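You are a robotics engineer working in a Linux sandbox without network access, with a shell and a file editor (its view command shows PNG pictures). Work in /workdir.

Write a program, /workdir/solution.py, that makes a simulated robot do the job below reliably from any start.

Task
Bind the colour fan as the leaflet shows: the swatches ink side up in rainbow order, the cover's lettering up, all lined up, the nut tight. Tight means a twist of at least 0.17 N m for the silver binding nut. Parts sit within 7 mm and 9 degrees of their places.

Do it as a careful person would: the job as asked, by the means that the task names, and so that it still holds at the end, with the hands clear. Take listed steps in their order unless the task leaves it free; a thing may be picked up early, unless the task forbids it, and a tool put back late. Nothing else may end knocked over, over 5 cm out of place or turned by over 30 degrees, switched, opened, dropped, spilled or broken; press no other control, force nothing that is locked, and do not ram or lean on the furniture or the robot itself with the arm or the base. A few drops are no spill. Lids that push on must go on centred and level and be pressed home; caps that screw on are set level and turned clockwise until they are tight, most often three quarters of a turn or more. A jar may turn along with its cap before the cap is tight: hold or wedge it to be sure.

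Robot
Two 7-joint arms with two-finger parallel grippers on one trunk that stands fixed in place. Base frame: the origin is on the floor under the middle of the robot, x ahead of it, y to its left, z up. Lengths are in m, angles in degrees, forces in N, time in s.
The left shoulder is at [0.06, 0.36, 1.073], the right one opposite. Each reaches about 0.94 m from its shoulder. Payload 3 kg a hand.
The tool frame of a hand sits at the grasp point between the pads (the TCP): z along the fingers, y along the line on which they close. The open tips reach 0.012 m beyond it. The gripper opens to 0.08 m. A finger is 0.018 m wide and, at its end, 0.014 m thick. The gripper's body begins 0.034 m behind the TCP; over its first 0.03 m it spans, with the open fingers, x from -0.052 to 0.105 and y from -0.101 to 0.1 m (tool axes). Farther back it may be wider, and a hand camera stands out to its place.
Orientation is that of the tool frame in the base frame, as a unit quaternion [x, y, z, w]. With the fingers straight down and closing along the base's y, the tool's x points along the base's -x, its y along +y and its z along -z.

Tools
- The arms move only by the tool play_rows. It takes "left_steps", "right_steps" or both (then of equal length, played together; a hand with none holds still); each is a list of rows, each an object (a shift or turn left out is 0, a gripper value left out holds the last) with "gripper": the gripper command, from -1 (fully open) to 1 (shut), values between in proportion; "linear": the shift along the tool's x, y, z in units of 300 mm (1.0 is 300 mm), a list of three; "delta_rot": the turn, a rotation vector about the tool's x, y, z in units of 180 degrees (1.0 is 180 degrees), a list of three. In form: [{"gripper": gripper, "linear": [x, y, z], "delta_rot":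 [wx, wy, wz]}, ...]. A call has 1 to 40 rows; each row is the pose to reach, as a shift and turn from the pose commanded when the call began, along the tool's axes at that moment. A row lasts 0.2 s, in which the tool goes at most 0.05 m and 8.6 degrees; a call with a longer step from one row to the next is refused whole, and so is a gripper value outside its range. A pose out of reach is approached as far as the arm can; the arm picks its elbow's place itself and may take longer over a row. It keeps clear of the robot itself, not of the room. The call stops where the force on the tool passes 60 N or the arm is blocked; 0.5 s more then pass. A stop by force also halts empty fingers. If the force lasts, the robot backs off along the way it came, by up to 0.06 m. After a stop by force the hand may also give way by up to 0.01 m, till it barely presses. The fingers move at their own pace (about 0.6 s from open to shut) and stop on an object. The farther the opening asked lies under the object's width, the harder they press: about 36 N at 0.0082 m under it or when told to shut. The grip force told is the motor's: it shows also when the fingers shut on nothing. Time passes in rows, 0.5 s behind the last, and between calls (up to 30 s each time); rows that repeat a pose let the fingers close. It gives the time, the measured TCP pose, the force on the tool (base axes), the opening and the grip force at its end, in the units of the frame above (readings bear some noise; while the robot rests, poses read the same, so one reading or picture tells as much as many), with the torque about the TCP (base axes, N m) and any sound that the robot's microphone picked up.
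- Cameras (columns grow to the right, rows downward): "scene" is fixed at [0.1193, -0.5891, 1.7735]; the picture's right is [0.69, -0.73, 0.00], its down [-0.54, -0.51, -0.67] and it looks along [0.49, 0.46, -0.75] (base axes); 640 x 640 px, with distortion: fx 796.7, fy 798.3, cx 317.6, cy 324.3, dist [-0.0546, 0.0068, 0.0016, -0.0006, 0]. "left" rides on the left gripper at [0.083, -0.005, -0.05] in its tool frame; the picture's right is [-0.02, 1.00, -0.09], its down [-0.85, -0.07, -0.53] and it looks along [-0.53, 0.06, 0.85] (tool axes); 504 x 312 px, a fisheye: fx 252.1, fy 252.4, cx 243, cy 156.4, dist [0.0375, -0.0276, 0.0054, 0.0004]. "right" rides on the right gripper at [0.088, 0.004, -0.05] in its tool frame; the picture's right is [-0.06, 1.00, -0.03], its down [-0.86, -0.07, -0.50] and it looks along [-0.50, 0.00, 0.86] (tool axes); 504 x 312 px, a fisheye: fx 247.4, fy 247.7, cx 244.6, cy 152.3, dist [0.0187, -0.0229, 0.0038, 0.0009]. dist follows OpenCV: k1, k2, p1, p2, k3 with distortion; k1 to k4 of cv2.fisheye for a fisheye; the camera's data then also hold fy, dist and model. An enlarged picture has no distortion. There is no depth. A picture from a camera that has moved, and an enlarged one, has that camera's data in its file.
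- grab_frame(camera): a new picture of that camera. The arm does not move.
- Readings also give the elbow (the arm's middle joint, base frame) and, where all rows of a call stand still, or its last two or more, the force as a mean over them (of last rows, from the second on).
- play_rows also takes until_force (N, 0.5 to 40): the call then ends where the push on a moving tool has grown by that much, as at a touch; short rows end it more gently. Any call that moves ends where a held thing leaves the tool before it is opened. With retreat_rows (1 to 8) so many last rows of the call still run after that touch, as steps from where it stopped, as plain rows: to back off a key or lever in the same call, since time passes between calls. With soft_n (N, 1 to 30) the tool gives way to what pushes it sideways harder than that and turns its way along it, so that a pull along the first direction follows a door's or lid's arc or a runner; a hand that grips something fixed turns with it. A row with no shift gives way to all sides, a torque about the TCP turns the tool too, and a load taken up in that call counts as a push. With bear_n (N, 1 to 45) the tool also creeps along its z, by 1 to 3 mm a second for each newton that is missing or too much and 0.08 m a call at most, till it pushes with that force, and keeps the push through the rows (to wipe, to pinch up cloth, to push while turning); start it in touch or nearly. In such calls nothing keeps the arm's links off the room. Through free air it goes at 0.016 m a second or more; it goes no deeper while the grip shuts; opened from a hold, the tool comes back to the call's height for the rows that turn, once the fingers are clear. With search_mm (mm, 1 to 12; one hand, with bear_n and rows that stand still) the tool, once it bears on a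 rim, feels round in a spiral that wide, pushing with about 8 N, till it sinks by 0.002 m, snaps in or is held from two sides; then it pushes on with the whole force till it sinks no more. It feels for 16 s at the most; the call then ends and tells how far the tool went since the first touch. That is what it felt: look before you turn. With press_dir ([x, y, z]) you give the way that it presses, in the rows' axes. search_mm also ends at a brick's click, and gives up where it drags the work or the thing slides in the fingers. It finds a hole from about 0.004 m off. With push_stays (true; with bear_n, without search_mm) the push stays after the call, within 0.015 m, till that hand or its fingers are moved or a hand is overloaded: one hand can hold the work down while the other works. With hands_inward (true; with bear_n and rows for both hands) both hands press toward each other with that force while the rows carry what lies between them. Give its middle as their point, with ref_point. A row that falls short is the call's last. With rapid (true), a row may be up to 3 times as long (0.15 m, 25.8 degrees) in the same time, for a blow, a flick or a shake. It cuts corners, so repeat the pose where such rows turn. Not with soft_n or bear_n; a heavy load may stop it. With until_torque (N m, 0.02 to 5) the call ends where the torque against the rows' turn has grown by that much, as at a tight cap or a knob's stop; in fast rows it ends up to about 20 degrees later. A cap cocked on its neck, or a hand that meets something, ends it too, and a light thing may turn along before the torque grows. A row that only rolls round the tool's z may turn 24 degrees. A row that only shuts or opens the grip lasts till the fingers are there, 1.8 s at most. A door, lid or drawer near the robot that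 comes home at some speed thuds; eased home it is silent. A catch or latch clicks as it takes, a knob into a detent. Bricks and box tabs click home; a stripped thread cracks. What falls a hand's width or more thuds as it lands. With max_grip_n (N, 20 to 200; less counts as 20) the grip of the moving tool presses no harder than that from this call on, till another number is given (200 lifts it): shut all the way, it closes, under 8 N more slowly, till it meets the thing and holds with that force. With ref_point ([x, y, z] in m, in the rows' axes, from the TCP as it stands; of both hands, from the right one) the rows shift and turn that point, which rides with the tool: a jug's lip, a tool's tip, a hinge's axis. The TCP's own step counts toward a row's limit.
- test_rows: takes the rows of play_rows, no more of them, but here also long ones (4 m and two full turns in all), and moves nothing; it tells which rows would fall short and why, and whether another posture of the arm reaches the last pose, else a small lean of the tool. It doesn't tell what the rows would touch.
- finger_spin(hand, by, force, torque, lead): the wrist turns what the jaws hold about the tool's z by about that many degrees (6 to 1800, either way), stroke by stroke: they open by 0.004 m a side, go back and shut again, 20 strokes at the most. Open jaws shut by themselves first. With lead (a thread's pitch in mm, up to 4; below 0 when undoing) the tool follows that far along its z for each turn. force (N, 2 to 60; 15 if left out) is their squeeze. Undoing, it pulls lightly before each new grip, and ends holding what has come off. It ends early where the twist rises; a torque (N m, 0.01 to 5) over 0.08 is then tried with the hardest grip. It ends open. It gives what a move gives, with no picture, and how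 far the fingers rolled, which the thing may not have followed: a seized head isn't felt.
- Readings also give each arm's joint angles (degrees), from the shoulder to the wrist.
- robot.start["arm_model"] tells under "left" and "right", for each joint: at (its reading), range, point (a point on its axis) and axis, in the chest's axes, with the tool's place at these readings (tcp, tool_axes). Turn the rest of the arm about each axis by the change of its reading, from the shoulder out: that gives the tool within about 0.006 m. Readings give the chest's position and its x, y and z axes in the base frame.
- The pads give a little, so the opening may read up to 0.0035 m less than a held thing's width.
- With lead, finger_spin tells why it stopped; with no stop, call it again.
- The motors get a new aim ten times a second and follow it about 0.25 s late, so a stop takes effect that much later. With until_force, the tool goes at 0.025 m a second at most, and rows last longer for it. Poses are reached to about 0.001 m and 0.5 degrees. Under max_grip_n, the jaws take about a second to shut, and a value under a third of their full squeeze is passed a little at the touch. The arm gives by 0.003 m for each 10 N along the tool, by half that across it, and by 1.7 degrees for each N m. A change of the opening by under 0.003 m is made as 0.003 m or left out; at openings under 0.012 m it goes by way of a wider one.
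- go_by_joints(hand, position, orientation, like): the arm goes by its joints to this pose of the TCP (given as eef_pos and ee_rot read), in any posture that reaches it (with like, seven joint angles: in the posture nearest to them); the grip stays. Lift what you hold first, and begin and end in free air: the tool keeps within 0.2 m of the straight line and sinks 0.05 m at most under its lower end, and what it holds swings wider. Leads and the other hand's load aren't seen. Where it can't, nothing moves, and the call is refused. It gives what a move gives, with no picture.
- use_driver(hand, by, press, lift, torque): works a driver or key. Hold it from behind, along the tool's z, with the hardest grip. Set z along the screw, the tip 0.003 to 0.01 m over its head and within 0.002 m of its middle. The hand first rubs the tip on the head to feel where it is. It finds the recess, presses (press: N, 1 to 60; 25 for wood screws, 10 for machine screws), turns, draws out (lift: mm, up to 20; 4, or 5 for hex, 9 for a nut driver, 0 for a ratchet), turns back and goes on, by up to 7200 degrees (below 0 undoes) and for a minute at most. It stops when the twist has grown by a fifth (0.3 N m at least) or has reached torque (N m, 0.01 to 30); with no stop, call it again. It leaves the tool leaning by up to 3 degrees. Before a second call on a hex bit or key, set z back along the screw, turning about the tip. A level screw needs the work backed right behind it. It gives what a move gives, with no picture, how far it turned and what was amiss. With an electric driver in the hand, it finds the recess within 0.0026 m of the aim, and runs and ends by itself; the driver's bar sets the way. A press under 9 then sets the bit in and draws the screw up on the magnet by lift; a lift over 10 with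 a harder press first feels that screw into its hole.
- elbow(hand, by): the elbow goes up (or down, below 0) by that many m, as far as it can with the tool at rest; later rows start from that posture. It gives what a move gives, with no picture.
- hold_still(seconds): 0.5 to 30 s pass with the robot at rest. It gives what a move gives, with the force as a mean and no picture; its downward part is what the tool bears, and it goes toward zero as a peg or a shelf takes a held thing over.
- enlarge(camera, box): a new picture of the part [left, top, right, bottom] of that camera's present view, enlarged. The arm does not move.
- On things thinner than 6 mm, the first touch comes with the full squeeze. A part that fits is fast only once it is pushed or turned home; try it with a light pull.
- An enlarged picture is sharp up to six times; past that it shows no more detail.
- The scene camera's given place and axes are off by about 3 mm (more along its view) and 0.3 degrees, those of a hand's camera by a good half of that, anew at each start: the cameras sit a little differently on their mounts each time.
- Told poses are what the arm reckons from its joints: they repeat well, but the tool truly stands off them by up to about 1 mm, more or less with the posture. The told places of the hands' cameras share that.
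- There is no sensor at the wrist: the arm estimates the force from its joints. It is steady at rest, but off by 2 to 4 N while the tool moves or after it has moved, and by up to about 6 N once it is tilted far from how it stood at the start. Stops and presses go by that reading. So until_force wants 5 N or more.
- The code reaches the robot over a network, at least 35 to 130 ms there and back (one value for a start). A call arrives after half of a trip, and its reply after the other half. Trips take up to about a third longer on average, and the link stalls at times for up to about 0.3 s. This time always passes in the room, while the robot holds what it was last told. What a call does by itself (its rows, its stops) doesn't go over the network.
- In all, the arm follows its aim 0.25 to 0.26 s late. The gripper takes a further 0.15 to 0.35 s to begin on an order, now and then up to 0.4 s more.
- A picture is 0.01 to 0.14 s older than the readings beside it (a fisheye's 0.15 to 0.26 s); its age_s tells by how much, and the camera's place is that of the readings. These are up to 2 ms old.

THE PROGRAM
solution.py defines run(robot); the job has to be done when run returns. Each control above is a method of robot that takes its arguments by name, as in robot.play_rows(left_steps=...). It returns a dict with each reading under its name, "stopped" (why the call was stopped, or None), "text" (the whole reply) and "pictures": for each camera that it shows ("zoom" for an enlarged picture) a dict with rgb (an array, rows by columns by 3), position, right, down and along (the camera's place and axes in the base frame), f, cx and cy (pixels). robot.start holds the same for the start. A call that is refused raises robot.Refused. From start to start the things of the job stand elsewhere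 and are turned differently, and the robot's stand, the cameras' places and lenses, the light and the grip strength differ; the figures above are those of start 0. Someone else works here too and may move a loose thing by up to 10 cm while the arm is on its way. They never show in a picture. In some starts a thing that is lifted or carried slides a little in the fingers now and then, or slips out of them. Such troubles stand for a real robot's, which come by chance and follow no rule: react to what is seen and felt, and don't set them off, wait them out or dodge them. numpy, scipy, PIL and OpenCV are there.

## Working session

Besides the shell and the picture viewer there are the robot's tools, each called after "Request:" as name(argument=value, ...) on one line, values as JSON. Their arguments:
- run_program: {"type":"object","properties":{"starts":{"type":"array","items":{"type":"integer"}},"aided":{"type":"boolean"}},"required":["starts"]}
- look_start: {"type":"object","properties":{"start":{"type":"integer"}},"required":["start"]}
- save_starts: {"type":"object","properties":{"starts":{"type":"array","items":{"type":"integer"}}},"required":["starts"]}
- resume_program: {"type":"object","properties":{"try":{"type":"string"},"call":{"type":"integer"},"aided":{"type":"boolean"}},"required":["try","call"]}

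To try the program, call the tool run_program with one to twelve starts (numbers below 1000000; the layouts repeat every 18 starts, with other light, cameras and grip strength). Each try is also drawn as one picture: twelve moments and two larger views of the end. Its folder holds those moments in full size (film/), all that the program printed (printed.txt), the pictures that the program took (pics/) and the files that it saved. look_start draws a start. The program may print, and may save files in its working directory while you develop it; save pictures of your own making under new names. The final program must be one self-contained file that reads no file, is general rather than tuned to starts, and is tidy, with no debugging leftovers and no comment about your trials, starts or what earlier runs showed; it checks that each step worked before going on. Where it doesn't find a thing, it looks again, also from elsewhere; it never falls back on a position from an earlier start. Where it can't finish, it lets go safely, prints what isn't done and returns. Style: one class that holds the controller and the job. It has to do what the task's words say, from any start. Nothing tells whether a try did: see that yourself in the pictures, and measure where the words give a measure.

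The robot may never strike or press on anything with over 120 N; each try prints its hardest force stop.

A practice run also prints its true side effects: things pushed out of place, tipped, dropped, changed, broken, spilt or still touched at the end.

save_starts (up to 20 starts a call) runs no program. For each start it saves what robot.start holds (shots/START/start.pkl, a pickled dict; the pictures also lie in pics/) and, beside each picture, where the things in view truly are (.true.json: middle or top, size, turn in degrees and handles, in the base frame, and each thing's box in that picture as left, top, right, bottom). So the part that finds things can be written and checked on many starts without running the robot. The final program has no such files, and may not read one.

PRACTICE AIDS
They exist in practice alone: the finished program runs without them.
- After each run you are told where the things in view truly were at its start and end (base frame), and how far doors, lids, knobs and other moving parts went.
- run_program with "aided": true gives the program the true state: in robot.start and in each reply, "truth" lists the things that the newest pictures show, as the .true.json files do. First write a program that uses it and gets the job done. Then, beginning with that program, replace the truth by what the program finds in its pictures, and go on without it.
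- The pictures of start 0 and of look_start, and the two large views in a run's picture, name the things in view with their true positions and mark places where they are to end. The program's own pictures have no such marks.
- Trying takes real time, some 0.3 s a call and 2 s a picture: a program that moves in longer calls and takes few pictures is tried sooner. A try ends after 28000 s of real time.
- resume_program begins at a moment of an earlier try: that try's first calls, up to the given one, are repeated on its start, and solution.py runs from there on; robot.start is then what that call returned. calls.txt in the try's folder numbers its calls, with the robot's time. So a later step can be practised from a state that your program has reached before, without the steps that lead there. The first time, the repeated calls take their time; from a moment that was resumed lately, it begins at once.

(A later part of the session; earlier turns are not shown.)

View /workdir/view/sheet_231.png

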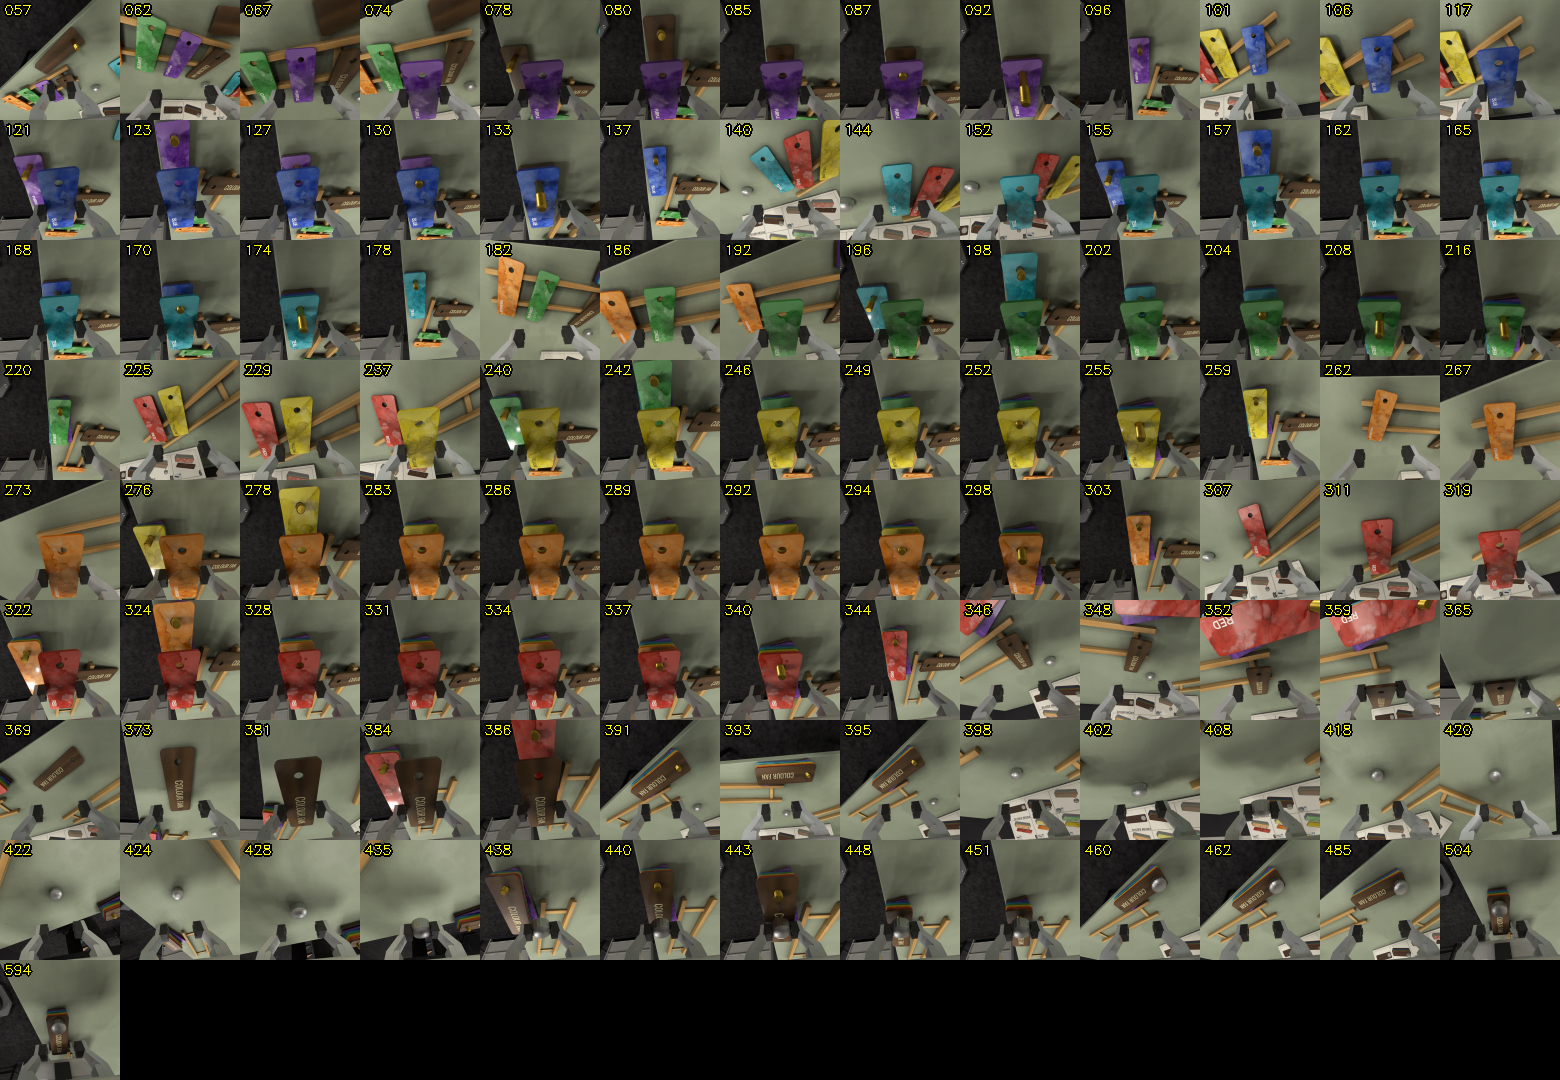

